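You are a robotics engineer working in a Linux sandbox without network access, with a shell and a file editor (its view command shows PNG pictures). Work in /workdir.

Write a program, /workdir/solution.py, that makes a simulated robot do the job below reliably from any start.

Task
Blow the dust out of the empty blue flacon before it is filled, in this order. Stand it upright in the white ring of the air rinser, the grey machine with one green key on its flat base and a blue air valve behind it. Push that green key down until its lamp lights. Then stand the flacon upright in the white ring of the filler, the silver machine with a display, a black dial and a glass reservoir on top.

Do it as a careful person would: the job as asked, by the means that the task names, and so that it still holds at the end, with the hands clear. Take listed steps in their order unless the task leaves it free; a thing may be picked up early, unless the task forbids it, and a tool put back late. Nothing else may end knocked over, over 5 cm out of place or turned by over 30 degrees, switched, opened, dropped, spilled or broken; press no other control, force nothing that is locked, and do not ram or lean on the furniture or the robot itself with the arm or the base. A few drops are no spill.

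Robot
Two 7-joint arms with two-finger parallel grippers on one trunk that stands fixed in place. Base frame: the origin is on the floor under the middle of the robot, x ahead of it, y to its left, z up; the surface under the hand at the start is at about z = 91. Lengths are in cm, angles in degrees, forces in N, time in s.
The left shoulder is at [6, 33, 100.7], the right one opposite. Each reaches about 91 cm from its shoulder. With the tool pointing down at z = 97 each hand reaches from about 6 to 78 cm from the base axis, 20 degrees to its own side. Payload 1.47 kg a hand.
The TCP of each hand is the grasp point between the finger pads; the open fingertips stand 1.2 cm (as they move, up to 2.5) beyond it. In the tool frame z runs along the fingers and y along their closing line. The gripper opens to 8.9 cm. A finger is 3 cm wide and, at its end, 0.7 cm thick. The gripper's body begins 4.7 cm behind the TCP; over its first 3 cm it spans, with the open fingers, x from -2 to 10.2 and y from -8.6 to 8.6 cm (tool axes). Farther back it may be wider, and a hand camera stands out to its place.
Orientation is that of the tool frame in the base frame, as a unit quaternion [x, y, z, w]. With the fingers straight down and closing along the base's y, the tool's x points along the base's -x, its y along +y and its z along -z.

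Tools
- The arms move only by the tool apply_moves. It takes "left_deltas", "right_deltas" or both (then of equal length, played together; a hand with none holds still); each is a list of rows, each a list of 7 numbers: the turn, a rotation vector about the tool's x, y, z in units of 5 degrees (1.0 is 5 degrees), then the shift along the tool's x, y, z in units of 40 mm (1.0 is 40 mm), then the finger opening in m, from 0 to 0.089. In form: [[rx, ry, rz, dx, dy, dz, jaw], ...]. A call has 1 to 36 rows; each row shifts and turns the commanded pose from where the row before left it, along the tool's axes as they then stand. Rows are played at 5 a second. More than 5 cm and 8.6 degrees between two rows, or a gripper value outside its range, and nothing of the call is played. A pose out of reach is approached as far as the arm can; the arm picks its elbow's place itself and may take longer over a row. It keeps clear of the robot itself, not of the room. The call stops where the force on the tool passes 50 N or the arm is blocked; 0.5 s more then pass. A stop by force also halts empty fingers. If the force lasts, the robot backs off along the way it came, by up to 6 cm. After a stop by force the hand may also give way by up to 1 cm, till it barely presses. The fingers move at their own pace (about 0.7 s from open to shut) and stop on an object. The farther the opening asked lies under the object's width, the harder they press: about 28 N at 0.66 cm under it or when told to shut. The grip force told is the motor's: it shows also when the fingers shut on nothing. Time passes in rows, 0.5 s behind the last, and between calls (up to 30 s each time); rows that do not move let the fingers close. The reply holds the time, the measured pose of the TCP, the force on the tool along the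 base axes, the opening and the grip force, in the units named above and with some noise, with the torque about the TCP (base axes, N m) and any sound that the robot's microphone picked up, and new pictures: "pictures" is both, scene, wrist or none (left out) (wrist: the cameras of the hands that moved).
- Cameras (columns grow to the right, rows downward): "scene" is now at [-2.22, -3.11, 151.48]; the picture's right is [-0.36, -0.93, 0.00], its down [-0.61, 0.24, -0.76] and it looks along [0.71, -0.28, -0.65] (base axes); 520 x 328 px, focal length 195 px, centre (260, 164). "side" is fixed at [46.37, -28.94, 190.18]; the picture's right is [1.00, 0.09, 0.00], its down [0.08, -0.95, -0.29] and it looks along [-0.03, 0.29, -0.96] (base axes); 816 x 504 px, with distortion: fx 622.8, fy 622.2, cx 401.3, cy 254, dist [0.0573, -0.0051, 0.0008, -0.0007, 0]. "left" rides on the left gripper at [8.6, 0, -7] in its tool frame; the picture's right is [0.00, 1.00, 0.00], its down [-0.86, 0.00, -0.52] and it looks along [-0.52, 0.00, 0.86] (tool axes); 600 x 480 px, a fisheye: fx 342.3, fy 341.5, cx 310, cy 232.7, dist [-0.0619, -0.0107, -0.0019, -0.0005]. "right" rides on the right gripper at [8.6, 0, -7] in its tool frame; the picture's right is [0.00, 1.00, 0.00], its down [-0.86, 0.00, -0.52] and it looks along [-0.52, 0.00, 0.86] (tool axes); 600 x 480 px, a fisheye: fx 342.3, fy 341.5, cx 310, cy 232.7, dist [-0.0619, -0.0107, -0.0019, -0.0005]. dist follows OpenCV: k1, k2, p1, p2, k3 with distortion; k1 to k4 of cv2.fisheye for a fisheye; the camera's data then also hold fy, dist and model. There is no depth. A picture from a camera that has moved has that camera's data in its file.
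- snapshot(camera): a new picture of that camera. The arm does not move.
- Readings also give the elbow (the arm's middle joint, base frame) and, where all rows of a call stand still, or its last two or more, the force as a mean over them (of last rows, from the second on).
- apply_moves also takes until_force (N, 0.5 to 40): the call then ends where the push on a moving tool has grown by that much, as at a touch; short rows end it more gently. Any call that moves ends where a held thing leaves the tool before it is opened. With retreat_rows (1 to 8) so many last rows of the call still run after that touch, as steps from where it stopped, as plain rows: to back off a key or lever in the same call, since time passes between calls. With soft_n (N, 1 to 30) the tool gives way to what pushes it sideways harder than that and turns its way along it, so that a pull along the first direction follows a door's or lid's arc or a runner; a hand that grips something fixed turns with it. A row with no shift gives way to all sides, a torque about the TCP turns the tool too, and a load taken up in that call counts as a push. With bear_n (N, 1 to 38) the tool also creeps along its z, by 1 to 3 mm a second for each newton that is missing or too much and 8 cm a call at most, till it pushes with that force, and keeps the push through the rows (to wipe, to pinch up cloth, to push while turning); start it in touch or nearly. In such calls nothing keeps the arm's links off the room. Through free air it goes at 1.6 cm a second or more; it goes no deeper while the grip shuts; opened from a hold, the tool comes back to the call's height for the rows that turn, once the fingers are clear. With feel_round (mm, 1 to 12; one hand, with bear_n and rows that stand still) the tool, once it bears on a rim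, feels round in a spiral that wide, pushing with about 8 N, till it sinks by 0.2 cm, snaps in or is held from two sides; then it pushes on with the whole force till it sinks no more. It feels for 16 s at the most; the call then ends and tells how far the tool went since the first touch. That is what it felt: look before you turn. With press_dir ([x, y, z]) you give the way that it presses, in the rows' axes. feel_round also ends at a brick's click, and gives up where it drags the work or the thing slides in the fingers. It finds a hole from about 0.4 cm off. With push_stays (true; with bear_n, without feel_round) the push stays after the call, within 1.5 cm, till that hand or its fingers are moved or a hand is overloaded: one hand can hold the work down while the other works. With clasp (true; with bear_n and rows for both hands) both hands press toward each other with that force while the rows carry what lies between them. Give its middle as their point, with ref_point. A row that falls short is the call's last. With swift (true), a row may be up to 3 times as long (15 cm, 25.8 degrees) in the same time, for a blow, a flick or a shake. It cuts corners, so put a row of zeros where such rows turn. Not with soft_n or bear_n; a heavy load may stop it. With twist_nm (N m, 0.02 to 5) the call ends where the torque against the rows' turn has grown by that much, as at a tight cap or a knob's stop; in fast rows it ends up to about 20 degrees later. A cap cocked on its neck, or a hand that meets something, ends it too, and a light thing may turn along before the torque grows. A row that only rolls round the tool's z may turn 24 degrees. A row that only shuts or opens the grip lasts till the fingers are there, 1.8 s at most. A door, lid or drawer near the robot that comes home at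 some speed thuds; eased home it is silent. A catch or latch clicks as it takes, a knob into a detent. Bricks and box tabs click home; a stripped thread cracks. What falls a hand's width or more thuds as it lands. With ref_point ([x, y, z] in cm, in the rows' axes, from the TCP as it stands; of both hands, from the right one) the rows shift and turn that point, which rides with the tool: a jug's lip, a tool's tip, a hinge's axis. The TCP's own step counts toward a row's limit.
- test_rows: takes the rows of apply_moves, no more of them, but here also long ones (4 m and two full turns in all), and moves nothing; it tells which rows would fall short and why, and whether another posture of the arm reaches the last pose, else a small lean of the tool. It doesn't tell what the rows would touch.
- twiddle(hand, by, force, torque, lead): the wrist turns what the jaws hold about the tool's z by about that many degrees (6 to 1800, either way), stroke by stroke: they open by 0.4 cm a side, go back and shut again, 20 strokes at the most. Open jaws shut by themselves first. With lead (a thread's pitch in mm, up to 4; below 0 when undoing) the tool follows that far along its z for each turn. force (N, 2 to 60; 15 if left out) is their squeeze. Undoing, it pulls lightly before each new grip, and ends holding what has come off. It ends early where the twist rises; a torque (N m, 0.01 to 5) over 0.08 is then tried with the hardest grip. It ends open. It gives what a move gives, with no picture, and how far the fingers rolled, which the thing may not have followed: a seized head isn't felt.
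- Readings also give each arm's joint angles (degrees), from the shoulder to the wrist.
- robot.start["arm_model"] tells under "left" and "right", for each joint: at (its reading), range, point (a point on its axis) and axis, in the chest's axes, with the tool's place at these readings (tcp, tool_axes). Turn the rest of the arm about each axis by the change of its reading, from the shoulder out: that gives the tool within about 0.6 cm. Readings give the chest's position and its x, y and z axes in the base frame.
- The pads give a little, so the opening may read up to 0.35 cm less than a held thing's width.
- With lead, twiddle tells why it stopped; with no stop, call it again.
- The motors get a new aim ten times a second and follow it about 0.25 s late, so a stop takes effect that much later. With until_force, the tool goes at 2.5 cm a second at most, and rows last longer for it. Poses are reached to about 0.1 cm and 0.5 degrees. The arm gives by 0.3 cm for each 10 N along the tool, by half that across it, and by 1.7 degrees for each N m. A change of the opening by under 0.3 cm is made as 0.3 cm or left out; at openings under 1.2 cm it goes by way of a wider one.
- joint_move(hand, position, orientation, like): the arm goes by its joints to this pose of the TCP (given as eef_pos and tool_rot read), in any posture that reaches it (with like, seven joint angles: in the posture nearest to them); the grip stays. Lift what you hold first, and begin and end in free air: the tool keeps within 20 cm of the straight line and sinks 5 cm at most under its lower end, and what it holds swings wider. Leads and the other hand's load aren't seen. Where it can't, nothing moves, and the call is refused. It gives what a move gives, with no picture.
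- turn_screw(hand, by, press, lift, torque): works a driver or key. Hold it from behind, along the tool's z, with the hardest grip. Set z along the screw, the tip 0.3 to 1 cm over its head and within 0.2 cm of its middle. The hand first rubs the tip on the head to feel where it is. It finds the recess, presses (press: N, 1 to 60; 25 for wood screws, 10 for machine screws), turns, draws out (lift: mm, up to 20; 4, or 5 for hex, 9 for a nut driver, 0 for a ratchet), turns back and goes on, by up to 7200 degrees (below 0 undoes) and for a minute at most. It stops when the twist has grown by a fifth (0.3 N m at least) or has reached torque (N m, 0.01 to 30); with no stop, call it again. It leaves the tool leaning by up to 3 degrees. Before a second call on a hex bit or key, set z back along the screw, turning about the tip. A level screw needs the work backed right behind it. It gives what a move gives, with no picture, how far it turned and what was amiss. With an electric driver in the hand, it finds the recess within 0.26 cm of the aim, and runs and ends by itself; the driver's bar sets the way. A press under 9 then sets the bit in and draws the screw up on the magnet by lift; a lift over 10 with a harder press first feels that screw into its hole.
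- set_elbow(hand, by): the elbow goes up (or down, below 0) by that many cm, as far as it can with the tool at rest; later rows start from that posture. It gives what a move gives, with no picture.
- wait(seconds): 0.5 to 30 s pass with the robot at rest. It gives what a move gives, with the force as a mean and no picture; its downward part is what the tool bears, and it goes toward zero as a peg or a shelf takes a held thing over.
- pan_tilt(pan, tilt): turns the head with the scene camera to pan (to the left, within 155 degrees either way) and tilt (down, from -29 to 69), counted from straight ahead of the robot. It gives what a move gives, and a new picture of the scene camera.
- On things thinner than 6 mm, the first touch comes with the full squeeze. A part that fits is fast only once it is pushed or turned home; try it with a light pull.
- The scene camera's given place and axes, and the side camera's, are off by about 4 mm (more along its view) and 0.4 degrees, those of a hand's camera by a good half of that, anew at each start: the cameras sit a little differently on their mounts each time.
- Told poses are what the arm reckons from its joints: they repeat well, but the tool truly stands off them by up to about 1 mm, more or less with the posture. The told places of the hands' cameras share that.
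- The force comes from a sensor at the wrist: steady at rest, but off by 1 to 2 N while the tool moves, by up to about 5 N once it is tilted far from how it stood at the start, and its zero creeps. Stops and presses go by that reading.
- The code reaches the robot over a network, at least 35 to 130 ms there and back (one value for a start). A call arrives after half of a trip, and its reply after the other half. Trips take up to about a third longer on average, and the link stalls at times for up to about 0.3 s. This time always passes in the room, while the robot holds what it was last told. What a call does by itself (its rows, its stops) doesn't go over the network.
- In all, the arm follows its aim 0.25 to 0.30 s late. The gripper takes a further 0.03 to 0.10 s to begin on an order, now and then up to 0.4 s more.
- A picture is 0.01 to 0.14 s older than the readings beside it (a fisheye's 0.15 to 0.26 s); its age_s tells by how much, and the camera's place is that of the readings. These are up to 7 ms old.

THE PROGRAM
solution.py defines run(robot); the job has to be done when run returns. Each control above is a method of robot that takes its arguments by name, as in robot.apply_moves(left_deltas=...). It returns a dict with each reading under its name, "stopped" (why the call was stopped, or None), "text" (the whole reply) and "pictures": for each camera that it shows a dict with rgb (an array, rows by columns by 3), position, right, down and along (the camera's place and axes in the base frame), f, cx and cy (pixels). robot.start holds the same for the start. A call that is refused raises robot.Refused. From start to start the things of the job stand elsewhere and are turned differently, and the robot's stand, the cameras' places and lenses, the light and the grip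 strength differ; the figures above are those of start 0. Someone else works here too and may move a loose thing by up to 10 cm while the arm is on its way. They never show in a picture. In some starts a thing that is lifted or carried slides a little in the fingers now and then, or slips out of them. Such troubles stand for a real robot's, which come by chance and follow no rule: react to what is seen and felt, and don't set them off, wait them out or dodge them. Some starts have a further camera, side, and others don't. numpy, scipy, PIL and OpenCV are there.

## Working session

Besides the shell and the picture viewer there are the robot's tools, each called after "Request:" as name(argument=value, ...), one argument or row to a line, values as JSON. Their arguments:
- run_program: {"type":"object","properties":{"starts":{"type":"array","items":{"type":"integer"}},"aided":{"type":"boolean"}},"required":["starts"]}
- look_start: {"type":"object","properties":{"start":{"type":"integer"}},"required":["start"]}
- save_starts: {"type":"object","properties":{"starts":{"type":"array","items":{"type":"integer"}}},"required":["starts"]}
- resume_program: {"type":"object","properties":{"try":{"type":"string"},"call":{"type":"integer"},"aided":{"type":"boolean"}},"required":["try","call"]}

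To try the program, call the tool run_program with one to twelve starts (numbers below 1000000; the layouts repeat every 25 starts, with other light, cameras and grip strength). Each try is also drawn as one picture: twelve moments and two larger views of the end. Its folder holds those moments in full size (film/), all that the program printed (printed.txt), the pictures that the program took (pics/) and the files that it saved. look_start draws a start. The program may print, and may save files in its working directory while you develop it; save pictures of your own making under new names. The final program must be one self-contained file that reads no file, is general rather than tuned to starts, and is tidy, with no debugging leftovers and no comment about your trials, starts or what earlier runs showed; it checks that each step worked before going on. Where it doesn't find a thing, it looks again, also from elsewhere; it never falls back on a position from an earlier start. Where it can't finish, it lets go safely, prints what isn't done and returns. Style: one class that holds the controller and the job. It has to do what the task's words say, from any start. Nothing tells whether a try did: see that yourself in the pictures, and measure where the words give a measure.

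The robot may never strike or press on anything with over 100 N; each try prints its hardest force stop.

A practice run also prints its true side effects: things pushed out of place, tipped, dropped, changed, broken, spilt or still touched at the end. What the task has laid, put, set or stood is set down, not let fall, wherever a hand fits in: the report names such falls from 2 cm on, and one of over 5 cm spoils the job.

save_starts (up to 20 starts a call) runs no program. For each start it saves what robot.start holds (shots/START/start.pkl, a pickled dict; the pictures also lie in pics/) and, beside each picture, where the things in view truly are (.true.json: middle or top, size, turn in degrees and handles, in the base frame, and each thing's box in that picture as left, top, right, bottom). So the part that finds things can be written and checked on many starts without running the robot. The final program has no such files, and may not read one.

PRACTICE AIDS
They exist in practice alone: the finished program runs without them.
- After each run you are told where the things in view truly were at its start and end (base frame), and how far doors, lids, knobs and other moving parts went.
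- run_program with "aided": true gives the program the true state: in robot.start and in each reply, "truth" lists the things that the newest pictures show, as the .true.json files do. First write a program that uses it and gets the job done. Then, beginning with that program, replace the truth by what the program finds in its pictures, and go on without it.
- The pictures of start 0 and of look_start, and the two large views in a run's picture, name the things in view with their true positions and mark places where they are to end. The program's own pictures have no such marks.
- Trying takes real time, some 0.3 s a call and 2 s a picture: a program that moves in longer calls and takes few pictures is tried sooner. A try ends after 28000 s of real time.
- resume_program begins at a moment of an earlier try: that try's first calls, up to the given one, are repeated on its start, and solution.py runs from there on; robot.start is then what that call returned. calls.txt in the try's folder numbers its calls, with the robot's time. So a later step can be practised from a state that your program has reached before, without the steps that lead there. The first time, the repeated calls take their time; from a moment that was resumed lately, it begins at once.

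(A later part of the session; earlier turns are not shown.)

View /workdir/runs/034_start49/film.png

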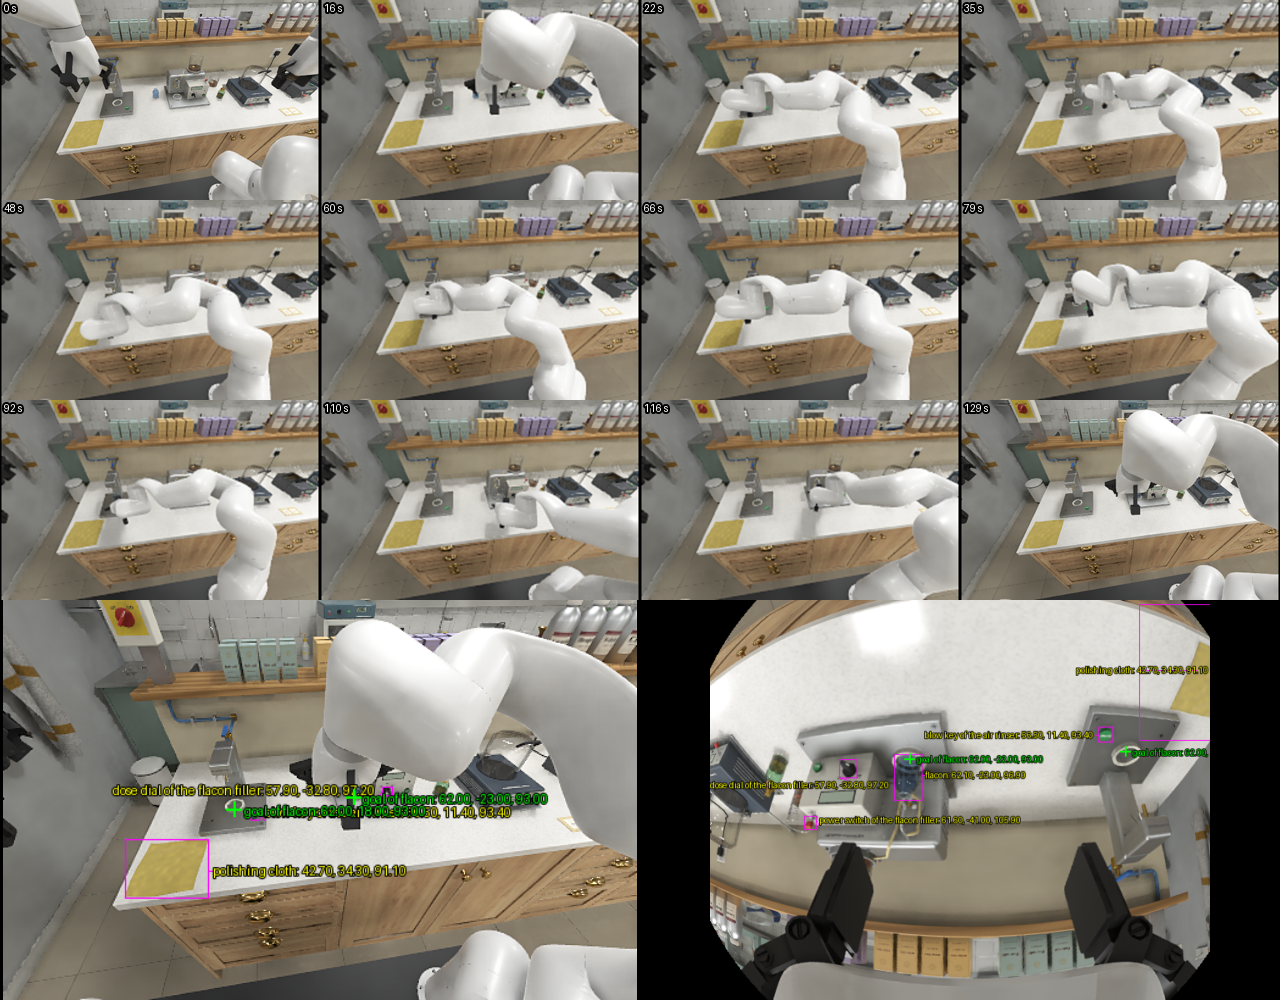

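Request:
run_program(
  starts=[51,52,54,56,57,58,59,60,61,62,63,64],
)

```text
start 51: the program ran to its end; ended at 163 s after 115 calls; force stops 0; side effects: none; picture: runs/035_start51/film.png
truly, at the start (base frame, cm): flacon middle [51.4, -9.4, 94.9], turned -65.0 degrees; air rinser nest top [57.0, 13.0, 93.0], turned -90.0 degrees; blow key of the air rinser middle [51.5, 6.4, 93.4], slid to -0.0 (shut 0.0, open 0.3); filler nest top [57.0, -28.0, 93.0], turned -90.0 degrees; polishing cloth middle [37.7, 29.3, 91.1], its own corners [[46.0, 20.4, 91.1], [46.5, 37.1, 91.2], [29.8, 37.8, 91.1], [29.3, 21.1, 91.2]], 100% lying open; air valve of the air rinser middle [70.8, 13.0, 113.5], turned to 90.0 degrees (shut 0.0, open 90.0); dose dial of the flacon filler middle [52.9, -37.8, 97.2], turned to 0.0 degrees (shut 0.0, open 120.0); power switch of the flacon filler middle [56.6, -46.0, 105.9], turned to -0.0 degrees (shut 0.0, open 50.0); fill key of the flacon filler middle [53.6, -45.5, 95.8], slid to -0.0 (shut 0.0, open 0.3)
truly, at the end (base frame, cm): flacon middle [56.9, -27.9, 96.9], turned -52.0 degrees; air rinser nest top [57.0, 13.0, 93.0], turned -90.0 degrees; blow key of the air rinser middle [51.5, 6.4, 93.4], slid to -0.0 (shut 0.0, open 0.3); filler nest top [57.0, -28.0, 93.0], turned -90.0 degrees; polishing cloth middle [37.7, 29.3, 91.1], its own corners [[46.0, 20.4, 91.1], [46.5, 37.1, 91.2], [29.8, 37.8, 91.1], [29.3, 21.1, 91.2]], 100% lying open; dose dial of the flacon filler middle [52.9, -37.8, 97.2], turned to 0.0 degrees (shut 0.0, open 120.0); air valve of the air rinser middle [70.8, 13.0, 113.5], turned to 90.0 degrees (shut 0.0, open 90.0)
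truly, parts that move: blow key of the air rinser slides from 0 (shut) to 3 (open) mm: -0 at the start, -0 to 3 on the way, -0 at the end; air valve of the air rinser turns from 0 (shut) to 90 (open) degrees: 90 at the start, 90 to 90 on the way, 90 at the end; dose dial of the flacon filler turns from 0 (shut) to 120 (open) degrees: 0 at the start, 0 to 0 on the way, 0 at the end; power switch of the flacon filler turns from 0 (shut) to 50 (open) degrees: -0 at the start, -0 to -0 on the way, -0 at the end; fill key of the flacon filler slides from 0 (shut) to 3 (open) mm: -0 at the start, -0 to -0 on the way, -0 at the end; top left bottling bench drawer slides from 0 (shut) to 475 (open) mm: 0 at the start, 0 to 0 on the way, 0 at the end; second left bottling bench drawer slides from 0 (shut) to 475 (open) mm: 0 at the start, 0 to 0 on the way, 0 at the end
Setback: the flacon has slid in the fingers.
Done: the flacon is blown out and stands in the filler's ring.

start 52: the program ran to its end; ended at 153 s after 110 calls; force stops 0; side effects: none; picture: runs/035_start52/film.png
truly, at the start (base frame, cm): flacon middle [59.8, -0.3, 94.9], turned -108.0 degrees; air rinser nest top [72.0, 23.0, 93.0], turned -90.0 degrees; blow key of the air rinser middle [66.5, 16.4, 93.4], slid to -0.0 (shut 0.0, open 0.3); filler nest top [72.0, -18.0, 93.0], turned -90.0 degrees; dose dial of the flacon filler middle [67.9, -27.8, 97.2], turned to 0.0 degrees (shut 0.0, open 120.0); polishing cloth middle [52.7, 39.2, 91.1], its own corners [[61.0, 30.4, 91.1], [61.6, 47.1, 91.2], [44.9, 47.8, 91.1], [44.3, 31.1, 91.2]], 100% lying open; power switch of the flacon filler middle [71.6, -36.0, 105.9], turned to -0.0 degrees (shut 0.0, open 50.0)
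truly, at the end (base frame, cm): flacon middle [72.1, -18.0, 96.9], turned -131.0 degrees; air rinser nest top [72.0, 23.0, 93.0], turned -90.0 degrees; blow key of the air rinser middle [66.5, 16.4, 93.4], slid to -0.0 (shut 0.0, open 0.3); filler nest top [72.0, -18.0, 93.0], turned -90.0 degrees; polishing cloth middle [52.7, 39.2, 91.1], its own corners [[61.0, 30.4, 91.1], [61.6, 47.1, 91.2], [44.9, 47.8, 91.1], [44.3, 31.1, 91.2]], 100% lying open
truly, parts that move: blow key of the air rinser slides from 0 (shut) to 3 (open) mm: -0 at the start, -0 to 3 on the way, -0 at the end; dose dial of the flacon filler turns from 0 (shut) to 120 (open) degrees: 0 at the start, 0 to 0 on the way, 0 at the end; power switch of the flacon filler turns from 0 (shut) to 50 (open) degrees: -0 at the start, -0 to -0 on the way, -0 at the end; air valve of the air rinser turns from 0 (shut) to 90 (open) degrees: 90 at the start, 90 to 90 on the way, 90 at the end; top left bottling bench drawer slides from 0 (shut) to 475 (open) mm: 0 at the start, 0 to 0 on the way, 0 at the end; second left bottling bench drawer slides from 0 (shut) to 475 (open) mm: 0 at the start, 0 to 0 on the way, 0 at the end; fill key of the flacon filler slides from 0 (shut) to 3 (open) mm: -0 at the start, -0 to -0 on the way, -0 at the end
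Setback: the carry was stopped (stopped in row 8 (right hand): the held thing left the tool; the commanded pose is now the measured one).
Done: the flacon is blown out and stands in the filler's ring.

start 54: the program ran to its end; ended at 116 s after 88 calls; force stops 0; side effects: none; picture: runs/035_start54/film.png
truly, at the start (base frame, cm): flacon middle [38.6, -4.5, 94.9], turned 105.0 degrees; air rinser nest top [62.0, 23.0, 93.0], turned -90.0 degrees; blow key of the air rinser middle [56.5, 16.4, 93.4], slid to -0.0 (shut 0.0, open 0.3); filler nest top [62.0, -18.0, 93.0], turned -90.0 degrees; dose dial of the flacon filler middle [57.9, -27.8, 97.2], turned to 0.0 degrees (shut 0.0, open 120.0); power switch of the flacon filler middle [61.6, -36.0, 105.9], turned to -0.0 degrees (shut 0.0, open 50.0); polishing cloth middle [42.7, 39.2, 91.1], its own corners [[51.0, 30.4, 91.1], [51.6, 47.1, 91.2], [34.9, 47.8, 91.1], [34.3, 31.1, 91.2]], 100% lying open; spray head middle [43.0, -43.6, 99.4], turned 90.0 degrees; fill key of the flacon filler middle [58.6, -35.5, 95.8], slid to -0.0 (shut 0.0, open 0.3); flacon middle [43.0, -43.6, 94.9], turned 90.0 degrees; air valve of the air rinser middle [75.8, 23.0, 113.5], turned to 90.0 degrees (shut 0.0, open 90.0)
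truly, at the end (base frame, cm): flacon middle [62.0, -18.0, 96.9], turned 117.0 degrees; air rinser nest top [62.0, 23.0, 93.0], turned -90.0 degrees; blow key of the air rinser middle [56.5, 16.4, 93.4], slid to -0.0 (shut 0.0, open 0.3); filler nest top [62.0, -18.0, 93.0], turned -90.0 degrees; dose dial of the flacon filler middle [57.9, -27.8, 97.2], turned to 0.0 degrees (shut 0.0, open 120.0); polishing cloth middle [42.7, 39.2, 91.1], its own corners [[51.0, 30.4, 91.1], [51.6, 47.1, 91.2], [34.9, 47.8, 91.1], [34.3, 31.1, 91.2]], 100% lying open; power switch of the flacon filler middle [61.6, -36.0, 105.9], turned to -0.0 degrees (shut 0.0, open 50.0); spray head middle [43.0, -43.6, 99.4], turned 90.0 degrees; fill key of the flacon filler middle [58.6, -35.5, 95.8], slid to -0.0 (shut 0.0, open 0.3); flacon middle [43.0, -43.6, 94.9], turned 90.0 degrees
truly, parts that move: blow key of the air rinser slides from 0 (shut) to 3 (open) mm: -0 at the start, -0 to 3 on the way, -0 at the end; dose dial of the flacon filler turns from 0 (shut) to 120 (open) degrees: 0 at the start, 0 to 0 on the way, 0 at the end; power switch of the flacon filler turns from 0 (shut) to 50 (open) degrees: -0 at the start, -0 to -0 on the way, -0 at the end; fill key of the flacon filler slides from 0 (shut) to 3 (open) mm: -0 at the start, -0 to -0 on the way, -0 at the end; air valve of the air rinser turns from 0 (shut) to 90 (open) degrees: 90 at the start, 90 to 90 on the way, 90 at the end; top left bottling bench drawer slides from 0 (shut) to 475 (open) mm: 0 at the start, 0 to 0 on the way, 0 at the end; second left bottling bench drawer slides from 0 (shut) to 475 (open) mm: 0 at the start, 0 to 0 on the way, 0 at the end
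Done: the flacon is blown out and stands in the filler's ring.

start 56: the program ran to its end; ended at 124 s after 88 calls; force stops 0; side effects: none; picture: runs/035_start56/film.png
truly, at the start (base frame, cm): flacon middle [65.6, 5.0, 94.9], turned 150.0 degrees; air rinser nest top [62.0, 23.0, 93.0], turned -90.0 degrees; blow key of the air rinser middle [56.5, 16.4, 93.4], slid to -0.0 (shut 0.0, open 0.3); filler nest top [62.0, -18.0, 93.0], turned -90.0 degrees; dose dial of the flacon filler middle [57.9, -27.8, 97.2], turned to 0.0 degrees (shut 0.0, open 120.0); power switch of the flacon filler middle [61.6, -36.0, 105.9], turned to -0.0 degrees (shut 0.0, open 50.0); fill key of the flacon filler middle [58.6, -35.5, 95.8], slid to -0.0 (shut 0.0, open 0.3)
truly, at the end (base frame, cm): flacon middle [62.1, -17.8, 96.9], turned 138.0 degrees; air rinser nest top [62.0, 23.0, 93.0], turned -90.0 degrees; blow key of the air rinser middle [56.5, 16.4, 93.4], slid to -0.0 (shut 0.0, open 0.3); filler nest top [62.0, -18.0, 93.0], turned -90.0 degrees; dose dial of the flacon filler middle [57.9, -27.8, 97.2], turned to 0.0 degrees (shut 0.0, open 120.0); polishing cloth middle [42.7, 39.3, 91.1], its own corners [[51.0, 30.4, 91.1], [51.5, 47.1, 91.2], [34.8, 47.8, 91.1], [34.3, 31.1, 91.2]], 100% lying open; power switch of the flacon filler middle [61.6, -36.0, 105.9], turned to -0.0 degrees (shut 0.0, open 50.0); fill key of the flacon filler middle [58.6, -35.5, 95.8], slid to -0.0 (shut 0.0, open 0.3)
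truly, parts that move: blow key of the air rinser slides from 0 (shut) to 3 (open) mm: -0 at the start, -0 to 2.6 on the way, -0 at the end; dose dial of the flacon filler turns from 0 (shut) to 120 (open) degrees: 0 at the start, 0 to 0 on the way, 0 at the end; power switch of the flacon filler turns from 0 (shut) to 50 (open) degrees: -0 at the start, -0 to -0 on the way, -0 at the end; fill key of the flacon filler slides from 0 (shut) to 3 (open) mm: -0 at the start, -0 to -0 on the way, -0 at the end; air valve of the air rinser turns from 0 (shut) to 90 (open) degrees: 90 at the start, 90 to 90 on the way, 90 at the end; top left bottling bench drawer slides from 0 (shut) to 475 (open) mm: 0 at the start, 0 to 0 on the way, 0 at the end; second left bottling bench drawer slides from 0 (shut) to 475 (open) mm: 0 at the start, 0 to 0 on the way, 0 at the end
Done: the flacon is blown out and stands in the filler's ring.

start 57: the program ran to its end; ended at 121 s after 88 calls; force stops 0; side effects: none; picture: runs/035_start57/film.png
truly, at the start (base frame, cm): flacon middle [49.7, -8.7, 94.9], turned -158.0 degrees; air rinser nest top [67.0, 8.0, 93.0], turned -90.0 degrees; blow key of the air rinser middle [61.5, 1.4, 93.4], slid to -0.0 (shut 0.0, open 0.3); filler nest top [67.0, -33.0, 93.0], turned -90.0 degrees; polishing cloth middle [47.7, 24.2, 91.1], its own corners [[56.0, 15.4, 91.1], [56.6, 32.1, 91.2], [39.9, 32.8, 91.1], [39.3, 16.1, 91.2]], 100% lying open; air valve of the air rinser middle [80.8, 8.0, 113.5], turned to 90.0 degrees (shut 0.0, open 90.0)
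truly, at the end (base frame, cm): flacon middle [67.1, -33.1, 96.9], turned -156.0 degrees; air rinser nest top [67.0, 8.0, 93.0], turned -90.0 degrees; blow key of the air rinser middle [61.5, 1.4, 93.4], slid to -0.0 (shut 0.0, open 0.3); filler nest top [67.0, -33.0, 93.0], turned -90.0 degrees; polishing cloth middle [47.7, 24.2, 91.1], its own corners [[56.0, 15.4, 91.1], [56.6, 32.1, 91.2], [39.9, 32.8, 91.1], [39.3, 16.1, 91.2]], 100% lying open
truly, parts that move: blow key of the air rinser slides from 0 (shut) to 3 (open) mm: -0 at the start, -0 to 3 on the way, -0 at the end; air valve of the air rinser turns from 0 (shut) to 90 (open) degrees: 90 at the start, 90 to 90 on the way, 90 at the end; top left bottling bench drawer slides from 0 (shut) to 475 (open) mm: 0 at the start, 0 to 0 on the way, 0 at the end; second left bottling bench drawer slides from 0 (shut) to 475 (open) mm: 0 at the start, 0 to 0 on the way, 0 at the end; dose dial of the flacon filler turns from 0 (shut) to 120 (open) degrees: 0 at the start, 0 to 0 on the way, 0 at the end; power switch of the flacon filler turns from 0 (shut) to 50 (open) degrees: -0 at the start, -0 to -0 on the way, -0 at the end; fill key of the flacon filler slides from 0 (shut) to 3 (open) mm: -0 at the start, -0 to -0 on the way, -0 at the end
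Done: the flacon is blown out and stands in the filler's ring.

start 58: the program ran to its end; ended at 125 s after 90 calls; force stops 0; side effects: none; picture: runs/035_start58/film.png
truly, at the start (base frame, cm): flacon middle [45.5, -17.6, 94.9], turned 177.0 degrees; air rinser nest top [62.0, 23.0, 93.0], turned -90.0 degrees; blow key of the air rinser middle [56.5, 16.4, 93.4], slid to -0.0 (shut 0.0, open 0.3); filler nest top [62.0, -18.0, 93.0], turned -90.0 degrees; dose dial of the flacon filler middle [57.9, -27.8, 97.2], turned to 0.0 degrees (shut 0.0, open 120.0); polishing cloth middle [42.7, 39.2, 91.1], its own corners [[51.0, 30.4, 91.1], [51.6, 47.1, 91.2], [34.9, 47.8, 91.1], [34.3, 31.1, 91.2]], 100% lying open; power switch of the flacon filler middle [61.6, -36.0, 105.9], turned to -0.0 degrees (shut 0.0, open 50.0); air valve of the air rinser middle [75.8, 23.0, 113.5], turned to 90.0 degrees (shut 0.0, open 90.0); fill key of the flacon filler middle [58.6, -35.5, 95.8], slid to -0.0 (shut 0.0, open 0.3)
truly, at the end (base frame, cm): flacon middle [62.1, -18.0, 96.9], turned -142.0 degrees; air rinser nest top [62.0, 23.0, 93.0], turned -90.0 degrees; blow key of the air rinser middle [56.5, 16.4, 93.4], slid to -0.0 (shut 0.0, open 0.3); filler nest top [62.0, -18.0, 93.0], turned -90.0 degrees; polishing cloth middle [42.7, 39.2, 91.1], its own corners [[51.0, 30.4, 91.1], [51.6, 47.1, 91.2], [34.9, 47.8, 91.1], [34.3, 31.1, 91.2]], 100% lying open; dose dial of the flacon filler middle [57.9, -27.8, 97.2], turned to 0.0 degrees (shut 0.0, open 120.0); power switch of the flacon filler middle [61.6, -36.0, 105.9], turned to -0.0 degrees (shut 0.0, open 50.0); fill key of the flacon filler middle [58.6, -35.5,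 95.8], slid to -0.0 (shut 0.0, open 0.3)
truly, parts that move: blow key of the air rinser slides from 0 (shut) to 3 (open) mm: -0 at the start, -0 to 3 on the way, -0 at the end; dose dial of the flacon filler turns from 0 (shut) to 120 (open) degrees: 0 at the start, 0 to 0 on the way, 0 at the end; power switch of the flacon filler turns from 0 (shut) to 50 (open) degrees: -0 at the start, -0 to -0 on the way, -0 at the end; air valve of the air rinser turns from 0 (shut) to 90 (open) degrees: 90 at the start, 90 to 90 on the way, 90 at the end; fill key of the flacon filler slides from 0 (shut) to 3 (open) mm: -0 at the start, -0 to -0 on the way, -0 at the end; top left bottling bench drawer slides from 0 (shut) to 475 (open) mm: 0 at the start, 0 to 0 on the way, 0 at the end; second left bottling bench drawer slides from 0 (shut) to 475 (open) mm: 0 at the start, 0 to 0 on the way, 0 at the end
Done: the flacon is blown out and stands in the filler's ring.

start 59: the program ran to its end; ended at 163 s after 112 calls; force stops 0; side effects: none; picture: runs/035_start59/film.png
truly, at the start (base frame, cm): flacon middle [37.0, 16.9, 94.9], turned 62.0 degrees; air rinser nest top [57.0, 18.0, 93.0], turned -90.0 degrees; blow key of the air rinser middle [51.5, 11.4, 93.4], slid to -0.0 (shut 0.0, open 0.3); filler nest top [57.0, -23.0, 93.0], turned -90.0 degrees; polishing cloth middle [37.7, 34.2, 91.1], its own corners [[46.0, 25.4, 91.1], [46.6, 42.1, 91.2], [29.9, 42.8, 91.1], [29.3, 26.1, 91.2]], 100% lying open; dose dial of the flacon filler middle [52.9, -32.8, 97.2], turned to 0.0 degrees (shut 0.0, open 120.0)
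truly, at the end (base frame, cm): flacon middle [57.1, -22.9, 96.9], turned 0.0 degrees; air rinser nest top [57.0, 18.0, 93.0], turned -90.0 degrees; blow key of the air rinser middle [51.5, 11.4, 93.4], slid to -0.0 (shut 0.0, open 0.3); filler nest top [57.0, -23.0, 93.0], turned -90.0 degrees; polishing cloth middle [37.7, 34.2, 91.1], its own corners [[46.0, 25.4, 91.1], [46.6, 42.1, 91.2], [29.9, 42.8, 91.1], [29.3, 26.1, 91.2]], 100% lying open; dose dial of the flacon filler middle [52.9, -32.8, 97.2], turned to 0.0 degrees (shut 0.0, open 120.0); power switch of the flacon filler middle [56.6, -41.0, 105.9], turned to -0.0 degrees (shut 0.0, open 50.0); fill key of the flacon filler middle [53.6, -40.5, 95.8], slid to -0.0 (shut 0.0, open 0.3)
truly, parts that move: blow key of the air rinser slides from 0 (shut) to 3 (open) mm: -0 at the start, -0 to 3 on the way, -0 at the end; dose dial of the flacon filler turns from 0 (shut) to 120 (open) degrees: 0 at the start, 0 to 0 on the way, 0 at the end; power switch of the flacon filler turns from 0 (shut) to 50 (open) degrees: -0 at the start, -0 to -0 on the way, -0 at the end; fill key of the flacon filler slides from 0 (shut) to 3 (open) mm: -0 at the start, -0 to -0 on the way, -0 at the end; air valve of the air rinser turns from 0 (shut) to 90 (open) degrees: 90 at the start, 90 to 90 on the way, 90 at the end; top left bottling bench drawer slides from 0 (shut) to 475 (open) mm: 0 at the start, 0 to 0 on the way, 0 at the end; second left bottling bench drawer slides from 0 (shut) to 475 (open) mm: 0 at the start, 0 to 0 on the way, 0 at the end
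Setback: the flacon is not where it was.
Setback: the carry was stopped (stopped in row 12 (right hand): the held thing left the tool; the commanded pose is now the measured one).
Done: the flacon is blown out and stands in the filler's ring.

start 60: the program ran to its end; ended at 115 s after 86 calls; force stops 0; side effects: none; picture: runs/035_start60/film.png
truly, at the start (base frame, cm): flacon middle [46.0, -3.6, 94.9], turned 91.0 degrees; air rinser nest top [67.0, 18.0, 93.0], turned -90.0 degrees; blow key of the air rinser middle [61.5, 11.4, 93.4], slid to -0.0 (shut 0.0, open 0.3); filler nest top [67.0, -23.0, 93.0], turned -90.0 degrees; polishing cloth middle [47.7, 34.2, 91.1], its own corners [[56.0, 25.4, 91.1], [56.6, 42.1, 91.2], [39.9, 42.8, 91.1], [39.3, 26.1, 91.2]], 100% lying open; dose dial of the flacon filler middle [62.9, -32.8, 97.2], turned to 0.0 degrees (shut 0.0, open 120.0); power switch of the flacon filler middle [66.6, -41.0, 105.9], turned to -0.0 degrees (shut 0.0, open 50.0)
truly, at the end (base frame, cm): flacon middle [67.0, -23.0, 96.9], turned 103.0 degrees; air rinser nest top [67.0, 18.0, 93.0], turned -90.0 degrees; blow key of the air rinser middle [61.5, 11.4, 93.4], slid to -0.0 (shut 0.0, open 0.3); filler nest top [67.0, -23.0, 93.0], turned -90.0 degrees; polishing cloth middle [47.7, 34.2, 91.1], its own corners [[56.0, 25.4, 91.1], [56.6, 42.1, 91.2], [39.9, 42.8, 91.1], [39.3, 26.1, 91.2]], 100% lying open; dose dial of the flacon filler middle [62.9, -32.8, 97.2], turned to 0.0 degrees (shut 0.0, open 120.0)
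truly, parts that move: blow key of the air rinser slides from 0 (shut) to 3 (open) mm: -0 at the start, -0 to 3 on the way, -0 at the end; dose dial of the flacon filler turns from 0 (shut) to 120 (open) degrees: 0 at the start, 0 to 0 on the way, 0 at the end; power switch of the flacon filler turns from 0 (shut) to 50 (open) degrees: -0 at the start, -0 to -0 on the way, -0 at the end; air valve of the air rinser turns from 0 (shut) to 90 (open) degrees: 90 at the start, 90 to 90 on the way, 90 at the end; top left bottling bench drawer slides from 0 (shut) to 475 (open) mm: 0 at the start, 0 to 0 on the way, 0 at the end; second left bottling bench drawer slides from 0 (shut) to 475 (open) mm: 0 at the start, 0 to 0 on the way, 0 at the end; fill key of the flacon filler slides from 0 (shut) to 3 (open) mm: -0 at the start, -0 to -0 on the way, -0 at the end
Done: the flacon is blown out and stands in the filler's ring.

start 61: the program ran to its end; ended at 133 s after 96 calls; force stops 0; side effects: none; picture: runs/035_start61/film.png
truly, at the start (base frame, cm): flacon middle [44.3, 13.3, 94.9], turned -99.0 degrees; air rinser nest top [67.0, 18.0, 93.0], turned -90.0 degrees; blow key of the air rinser middle [61.5, 11.4, 93.4], slid to -0.0 (shut 0.0, open 0.3); filler nest top [67.0, -23.0, 93.0], turned -90.0 degrees; polishing cloth middle [47.7, 34.3, 91.1], its own corners [[56.0, 25.4, 91.1], [56.5, 42.1, 91.2], [39.8, 42.8, 91.1], [39.3, 26.1, 91.2]], 100% lying open; dose dial of the flacon filler middle [62.9, -32.8, 97.2], turned to 0.0 degrees (shut 0.0, open 120.0); power switch of the flacon filler middle [66.6, -41.0, 105.9], turned to -0.0 degrees (shut 0.0, open 50.0)
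truly, at the end (base frame, cm): flacon middle [67.0, -23.0, 96.9], turned -140.0 degrees; air rinser nest top [67.0, 18.0, 93.0], turned -90.0 degrees; blow key of the air rinser middle [61.5, 11.4, 93.4], slid to -0.0 (shut 0.0, open 0.3); filler nest top [67.0, -23.0, 93.0], turned -90.0 degrees; polishing cloth middle [47.7, 34.3, 91.1], its own corners [[56.0, 25.4, 91.1], [56.5, 42.1, 91.2], [39.8, 42.8, 91.1], [39.3, 26.1, 91.2]], 100% lying open; dose dial of the flacon filler middle [62.9, -32.8, 97.2], turned to 0.0 degrees (shut 0.0, open 120.0)
truly, parts that move: blow key of the air rinser slides from 0 (shut) to 3 (open) mm: -0 at the start, -0 to 3 on the way, -0 at the end; dose dial of the flacon filler turns from 0 (shut) to 120 (open) degrees: 0 at the start, 0 to 0 on the way, 0 at the end; power switch of the flacon filler turns from 0 (shut) to 50 (open) degrees: -0 at the start, -0 to -0 on the way, -0 at the end; air valve of the air rinser turns from 0 (shut) to 90 (open) degrees: 90 at the start, 90 to 90 on the way, 90 at the end; top left bottling bench drawer slides from 0 (shut) to 475 (open) mm: 0 at the start, 0 to 0 on the way, 0 at the end; second left bottling bench drawer slides from 0 (shut) to 475 (open) mm: 0 at the start, 0 to 0 on the way, 0 at the end; fill key of the flacon filler slides from 0 (shut) to 3 (open) mm: -0 at the start, -0 to -0 on the way, -0 at the end
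Setback: the flacon is not where it was.
Done: the flacon is blown out and stands in the filler's ring.

start 62: the program ran to its end; ended at 327 s after 184 calls; force stops 0; side effects: none; picture: runs/035_start62/film.png
truly, at the start (base frame, cm): flacon middle [34.1, -36.5, 94.9], turned -145.0 degrees; air rinser nest top [52.0, 18.0, 93.0], turned -90.0 degrees; blow key of the air rinser middle [46.5, 11.4, 93.4], slid to -0.0 (shut 0.0, open 0.3); filler nest top [52.0, -23.0, 93.0], turned -90.0 degrees; air valve of the air rinser middle [65.8, 18.0, 113.5], turned to 90.0 degrees (shut 0.0, open 90.0); polishing cloth middle [32.7, 34.3, 91.1], its own corners [[41.0, 25.4, 91.1], [41.5, 42.1, 91.2], [24.8, 42.8, 91.1], [24.3, 26.1, 91.2]], 100% lying open; dose dial of the flacon filler middle [47.9, -32.8, 97.2], turned to 0.0 degrees (shut 0.0, open 120.0); power switch of the flacon filler middle [51.6, -41.0, 105.9], turned to -0.0 degrees (shut 0.0, open 50.0); top left bottling bench drawer middle [47.7, 13.6, 78.7], slid to 0.0 (shut 0.0, open 47.5)
truly, at the end (base frame, cm): flacon middle [51.9, -22.9, 96.9], turned -14.0 degrees; air rinser nest top [52.0, 18.0, 93.0], turned -90.0 degrees; blow key of the air rinser middle [46.5, 11.4, 93.4], slid to -0.0 (shut 0.0, open 0.3); filler nest top [52.0, -23.0, 93.0], turned -90.0 degrees; polishing cloth middle [32.7, 34.3, 91.1], its own corners [[41.0, 25.4, 91.1], [41.5, 42.1, 91.2], [24.8, 42.8, 91.1], [24.3, 26.1, 91.2]], 100% lying open; dose dial of the flacon filler middle [47.9, -32.8, 97.2], turned to 0.0 degrees (shut 0.0, open 120.0); power switch of the flacon filler middle [51.6, -41.0, 105.9], turned to -0.0 degrees (shut 0.0, open 50.0); fill key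 of the flacon filler middle [48.6, -40.5, 95.8], slid to -0.0 (shut 0.0, open 0.3); air valve of the air rinser middle [65.8, 18.0, 113.5], turned to 90.0 degrees (shut 0.0, open 90.0)
truly, parts that move: blow key of the air rinser slides from 0 (shut) to 3 (open) mm: -0 at the start, -0 to 2.6 on the way, -0 at the end; air valve of the air rinser turns from 0 (shut) to 90 (open) degrees: 90 at the start, 90 to 90 on the way, 90 at the end; dose dial of the flacon filler turns from 0 (shut) to 120 (open) degrees: 0 at the start, 0 to 0 on the way, 0 at the end; power switch of the flacon filler turns from 0 (shut) to 50 (open) degrees: -0 at the start, -0 to -0 on the way, -0 at the end; top left bottling bench drawer slides from 0 (shut) to 475 (open) mm: 0 at the start, 0 to 0 on the way, 0 at the end; fill key of the flacon filler slides from 0 (shut) to 3 (open) mm: -0 at the start, -0 to -0 on the way, -0 at the end; second left bottling bench drawer slides from 0 (shut) to 475 (open) mm: 0 at the start, 0 to 0 on the way, 0 at the end; pump switch of the vacuum tester turns from 0 (shut) to 50 (open) degrees: -0 at the start, -0 to -0 on the way, -0 at the end
Setback: the carry was stopped (stopped in row 8 (right hand): the held thing left the tool; the commanded pose is now the measured one).
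Setback: a move fell short.
Setback: a move fell short.
Setback: a move fell short.
Setback: a move fell short.
Setback: the flacon has slid in the fingers.
Done: the flacon is blown out and stands in the filler's ring.

start 63: the program ran to its end; ended at 120 s after 86 calls; force stops 0; side effects: none; picture: runs/035_start63/film.png
truly, at the start (base frame, cm): flacon middle [45.2, -31.5, 94.9], turned 148.0 degrees; air rinser nest top [62.0, 18.0, 93.0], turned -90.0 degrees; blow key of the air rinser middle [56.5, 11.4, 93.4], slid to -0.0 (shut 0.0, open 0.3); filler nest top [62.0, -23.0, 93.0], turned -90.0 degrees; air valve of the air rinser middle [75.8, 18.0, 113.5], turned to 90.0 degrees (shut 0.0, open 90.0); dose dial of the flacon filler middle [57.9, -32.8, 97.2], turned to 0.0 degrees (shut 0.0, open 120.0); power switch of the flacon filler middle [61.6, -41.0, 105.9], turned to -0.0 degrees (shut 0.0, open 50.0); polishing cloth middle [42.7, 34.3, 91.1], its own corners [[51.0, 25.4, 91.1], [51.5, 42.1, 91.2], [34.8, 42.8, 91.1], [34.3, 26.1, 91.2]], 100% lying open; fill key of the flacon filler middle [58.6, -40.5, 95.8], slid to -0.0 (shut 0.0, open 0.3)
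truly, at the end (base frame, cm): flacon middle [62.1, -22.8, 96.9], turned -150.0 degrees; air rinser nest top [62.0, 18.0, 93.0], turned -90.0 degrees; blow key of the air rinser middle [56.5, 11.4, 93.4], slid to -0.0 (shut 0.0, open 0.3); filler nest top [62.0, -23.0, 93.0], turned -90.0 degrees; polishing cloth middle [42.7, 34.3, 91.1], its own corners [[51.0, 25.4, 91.1], [51.5, 42.1, 91.2], [34.8, 42.8, 91.1], [34.3, 26.1, 91.2]], 100% lying open; dose dial of the flacon filler middle [57.9, -32.8, 97.2], turned to 0.0 degrees (shut 0.0, open 120.0); power switch of the flacon filler middle [61.6, -41.0, 105.9], turned to -0.0 degrees (shut 0.0, open 50.0)
truly, parts that move: blow key of the air rinser slides from 0 (shut) to 3 (open) mm: -0 at the start, -0 to 2.6 on the way, -0 at the end; air valve of the air rinser turns from 0 (shut) to 90 (open) degrees: 90 at the start, 90 to 90 on the way, 90 at the end; dose dial of the flacon filler turns from 0 (shut) to 120 (open) degrees: 0 at the start, 0 to 0 on the way, 0 at the end; power switch of the flacon filler turns from 0 (shut) to 50 (open) degrees: -0 at the start, -0 to -0 on the way, -0 at the end; fill key of the flacon filler slides from 0 (shut) to 3 (open) mm: -0 at the start, -0 to -0 on the way, -0 at the end; top left bottling bench drawer slides from 0 (shut) to 475 (open) mm: 0 at the start, 0 to 0 on the way, 0 at the end; second left bottling bench drawer slides from 0 (shut) to 475 (open) mm: 0 at the start, 0 to 0 on the way, 0 at the end; pump switch of the vacuum tester turns from 0 (shut) to 50 (open) degrees: -0 at the start, -0 to -0 on the way, -0 at the end
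Done: the flacon is blown out and stands in the filler's ring.

start 64: the program ran to its end; ended at 124 s after 90 calls; force stops 0; side effects: none; picture: runs/035_start64/film.png
truly, at the start (base frame, cm): flacon middle [67.8, -3.9, 94.9], turned 90.0 degrees; air rinser nest top [67.0, 18.0, 93.0], turned -90.0 degrees; blow key of the air rinser middle [61.5, 11.4, 93.4], slid to -0.0 (shut 0.0, open 0.3); filler nest top [67.0, -23.0, 93.0], turned -90.0 degrees
truly, at the end (base frame, cm): flacon middle [67.1, -22.9, 96.9], turned 77.0 degrees; air rinser nest top [67.0, 18.0, 93.0], turned -90.0 degrees; blow key of the air rinser middle [61.5, 11.4, 93.4], slid to -0.0 (shut 0.0, open 0.3); filler nest top [67.0, -23.0, 93.0], turned -90.0 degrees; polishing cloth middle [47.7, 34.2, 91.1], its own corners [[56.0, 25.4, 91.1], [56.6, 42.1, 91.2], [39.9, 42.8, 91.1], [39.3, 26.1, 91.2]], 100% lying open; dose dial of the flacon filler middle [62.9, -32.8, 97.2], turned to 0.0 degrees (shut 0.0, open 120.0)
truly, parts that move: blow key of the air rinser slides from 0 (shut) to 3 (open) mm: -0 at the start, -0 to 3 on the way, -0 at the end; dose dial of the flacon filler turns from 0 (shut) to 120 (open) degrees: 0 at the start, 0 to 0 on the way, 0 at the end; air valve of the air rinser turns from 0 (shut) to 90 (open) degrees: 90 at the start, 90 to 90 on the way, 90 at the end; top left bottling bench drawer slides from 0 (shut) to 475 (open) mm: 0 at the start, 0 to 0 on the way, 0 at the end; second left bottling bench drawer slides from 0 (shut) to 475 (open) mm: 0 at the start, 0 to 0 on the way, 0 at the end; power switch of the flacon filler turns from 0 (shut) to 50 (open) degrees: -0 at the start, -0 to -0 on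 the way, -0 at the end; fill key of the flacon filler slides from 0 (shut) to 3 (open) mm: -0 at the start, -0 to -0 on the way, -0 at the end
Done: the flacon is blown out and stands in the filler's ring.
```

View /workdir/runs/035_start62/film.png

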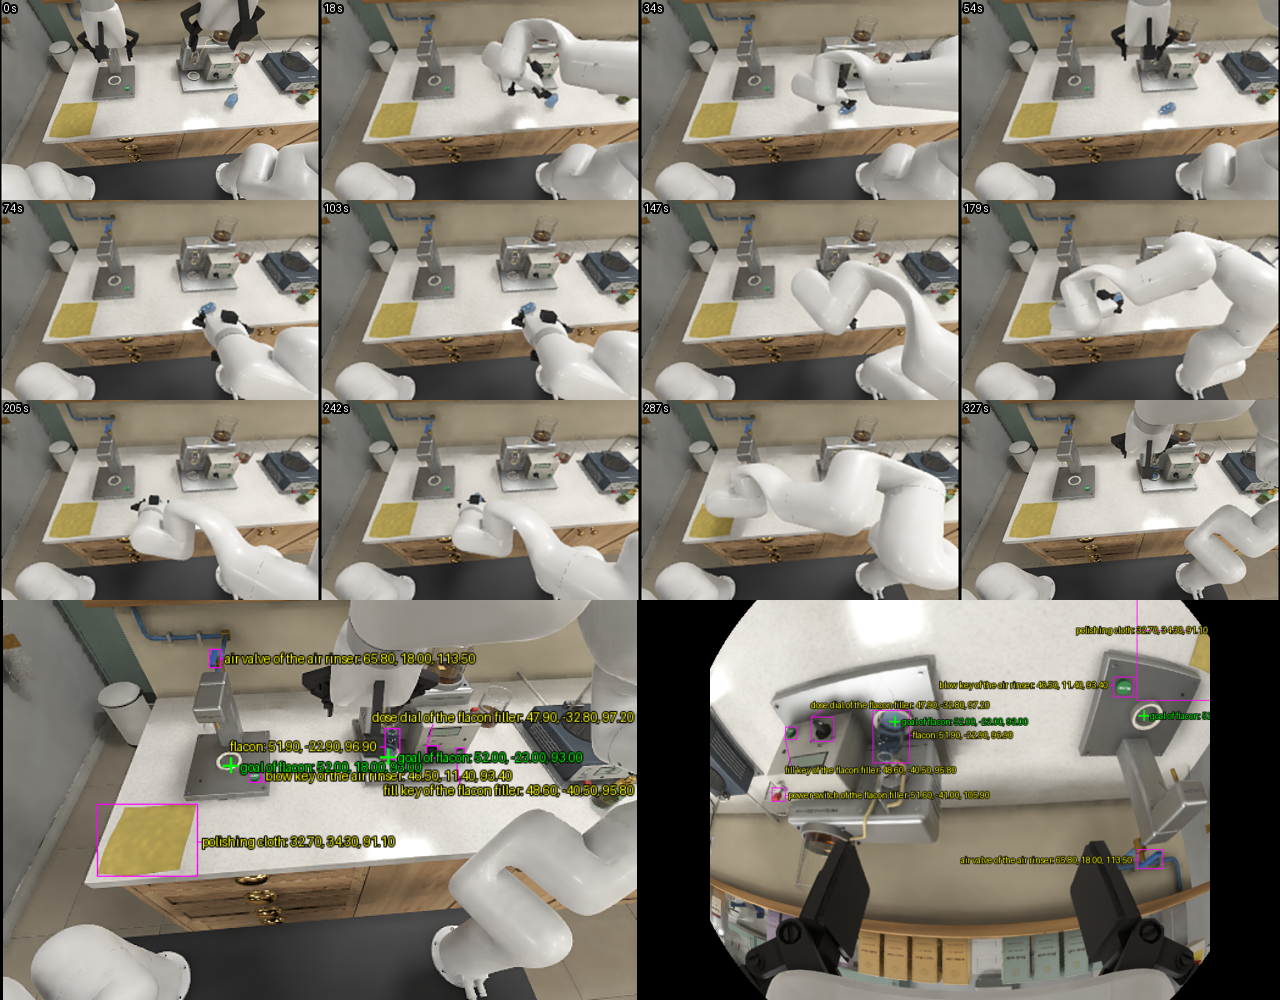

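```bash
cd /workdir; ls runs/035_start62 runs/035_start62/pics | head -100; cut -c1-230 runs/035_start62/calls.txt | sed -n 1,140p
```

```text
runs/035_start62:
calls.txt
film
film.png
pics
printed.txt
solution.py

runs/035_start62/pics:
000_left.json
000_left.png
000_right.json
000_right.png
000_scene.json
000_scene.png
000_side.json
000_side.png
005_right.json
005_right.png
008_right.json
008_right.png
011_right.json
011_right.png
013_right.json
013_right.png
016_right.json
016_right.png
018_right.json
018_right.png
020_right.json
020_right.png
023_right.json
023_right.png
024_right.json
024_right.png
026_right.json
026_right.png
033_right.json
033_right.png
035_right.json
035_right.png
042_right.json
042_right.png
045_right.json
045_right.png
051_right.json
051_right.png
054_right.json
054_right.png
056_right.json
056_right.png
064_right.json
064_right.png
066_right.json
066_right.png
069_right.json
069_right.png
077_right.json
077_right.png
079_right.json
079_right.png
082_right.json
082_right.png
086_right.json
086_right.png
101_right.json
101_right.png
102_scene.json
102_scene.png
104_right.json
104_right.png
106_right.json
106_right.png
108_right.json
108_right.png
111_right.json
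111_right.png
113_right.json
113_right.png
115_right.json
115_right.png
117_right.json
117_right.png
118_right.json
118_right.png
120_right.json
120_right.png
127_right.json
127_right.png
130_right.json
130_right.png
132_right.json
132_right.png
134_right.json
134_right.png
136_right.json
136_right.png
138_right.json
138_right.png
140_right.json
1 3.3 s apply_moves
2 5.7 s apply_moves
3 7.3 s apply_moves
4 7.4 s snapshot
5 12.7 s apply_moves
6 12.7 s snapshot
7 17.8 s apply_moves
8 17.9 s snapshot
9 21.2 s apply_moves
10 21.2 s snapshot
11 23.1 s apply_moves
12 23.2 s snapshot
13 25.1 s apply_moves
14 25.1 s snapshot
15 26.8 s apply_moves
16 26.8 s snapshot
17 28.2 s apply_moves
18 28.3 s snapshot
19 28.4 s snapshot
20 30.3 s apply_moves
21 30.3 s snapshot
22 32.4 s apply_moves
23 34.0 s apply_moves
24 37.8 s apply_moves
25 41.5 s apply_moves
26 41.5 s snapshot
27 44.6 s apply_moves
28 44.6 s snapshot
29 48.5 s apply_moves
30 49.5 s apply_moves
31 50.7 s apply_moves
32 53.9 s apply_moves
33 54.0 s snapshot
34 59.0 s apply_moves
35 59.1 s snapshot
36 63.4 s apply_moves
37 64.3 s apply_moves
38 65.5 s apply_moves
39 68.7 s apply_moves
40 68.8 s snapshot
41 73.8 s apply_moves
42 73.8 s snapshot
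43 77.3 s apply_moves
44 77.3 s snapshot
45 89.8 s apply_moves
46 90.5 s apply_moves
47 91.5 s apply_moves
48 92.7 s apply_moves
49 96.3 s apply_moves
50 96.4 s snapshot
51 99.5 s apply_moves
52 99.5 s snapshot
53 103.0 s apply_moves
54 103.0 s snapshot
55 115.7 s apply_moves
56 116.5 s apply_moves
57 117.4 s apply_moves
58 118.6 s apply_moves
59 121.8 s apply_moves
60 121.9 s snapshot
61 124.9 s apply_moves
62 124.9 s snapshot
63 128.3 s apply_moves
64 128.4 s snapshot
65 146.7 s apply_moves
66 147.8 s apply_moves
67 147.9 s snapshot
68 155.5 s apply_moves
69 157.4 s apply_moves
70 161.3 s apply_moves
71 169.1 s apply_moves
72 176.8 s apply_moves
73 179.0 s apply_moves
74 183.7 s apply_moves
75 185.1 s apply_moves
76 190.0 s apply_moves
77 192.9 s apply_moves
78 192.9 s snapshot
79 193.0 s snapshot
80 196.5 s apply_moves
81 196.6 s snapshot
82 198.9 s apply_moves
83 199.0 s snapshot
84 202.7 s apply_moves
85 202.7 s snapshot
86 204.6 s apply_moves
87 204.6 s snapshot
88 206.5 s apply_moves
89 206.6 s snapshot
90 208.2 s apply_moves
91 208.3 s snapshot
92 210.2 s apply_moves
93 210.3 s snapshot
94 210.3 s snapshot
95 212.2 s apply_moves
96 212.2 s snapshot
97 213.3 s apply_moves
98 216.4 s apply_moves
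99 217.8 s apply_moves
100 222.2 s apply_moves
101 225.1 s apply_moves
102 225.1 s snapshot
103 228.7 s apply_moves
104 228.7 s snapshot
105 232.2 s apply_moves
106 232.2 s snapshot
107 234.1 s apply_moves
108 234.2 s snapshot
109 236.0 s apply_moves
110 236.1 s snapshot
111 237.8 s apply_moves
112 237.8 s snapshot
113 239.7 s apply_moves
114 239.8 s snapshot
115 239.8 s snapshot
116 241.8 s apply_moves
117 241.8 s snapshot
118 245.6 s apply_moves
119 245.6 s snapshot
120 248.1 s apply_moves
121 248.2 s snapshot
122 250.1 s apply_moves
123 250.2 s snapshot
124 252.1 s apply_moves
125 252.1 s snapshot
126 253.9 s apply_moves
127 253.9 s snapshot
128 257.0 s apply_moves
129 257.1 s snapshot
130 258.4 s apply_moves
131 260.5 s apply_moves
132 261.7 s apply_moves
133 261.7 s snapshot
134 263.3 s apply_moves
135 265.3 s apply_moves
136 265.4 s snapshot
137 265.4 s snapshot
138 267.0 s apply_moves
139 267.1 s snapshot
140 270.0 s apply_moves
```

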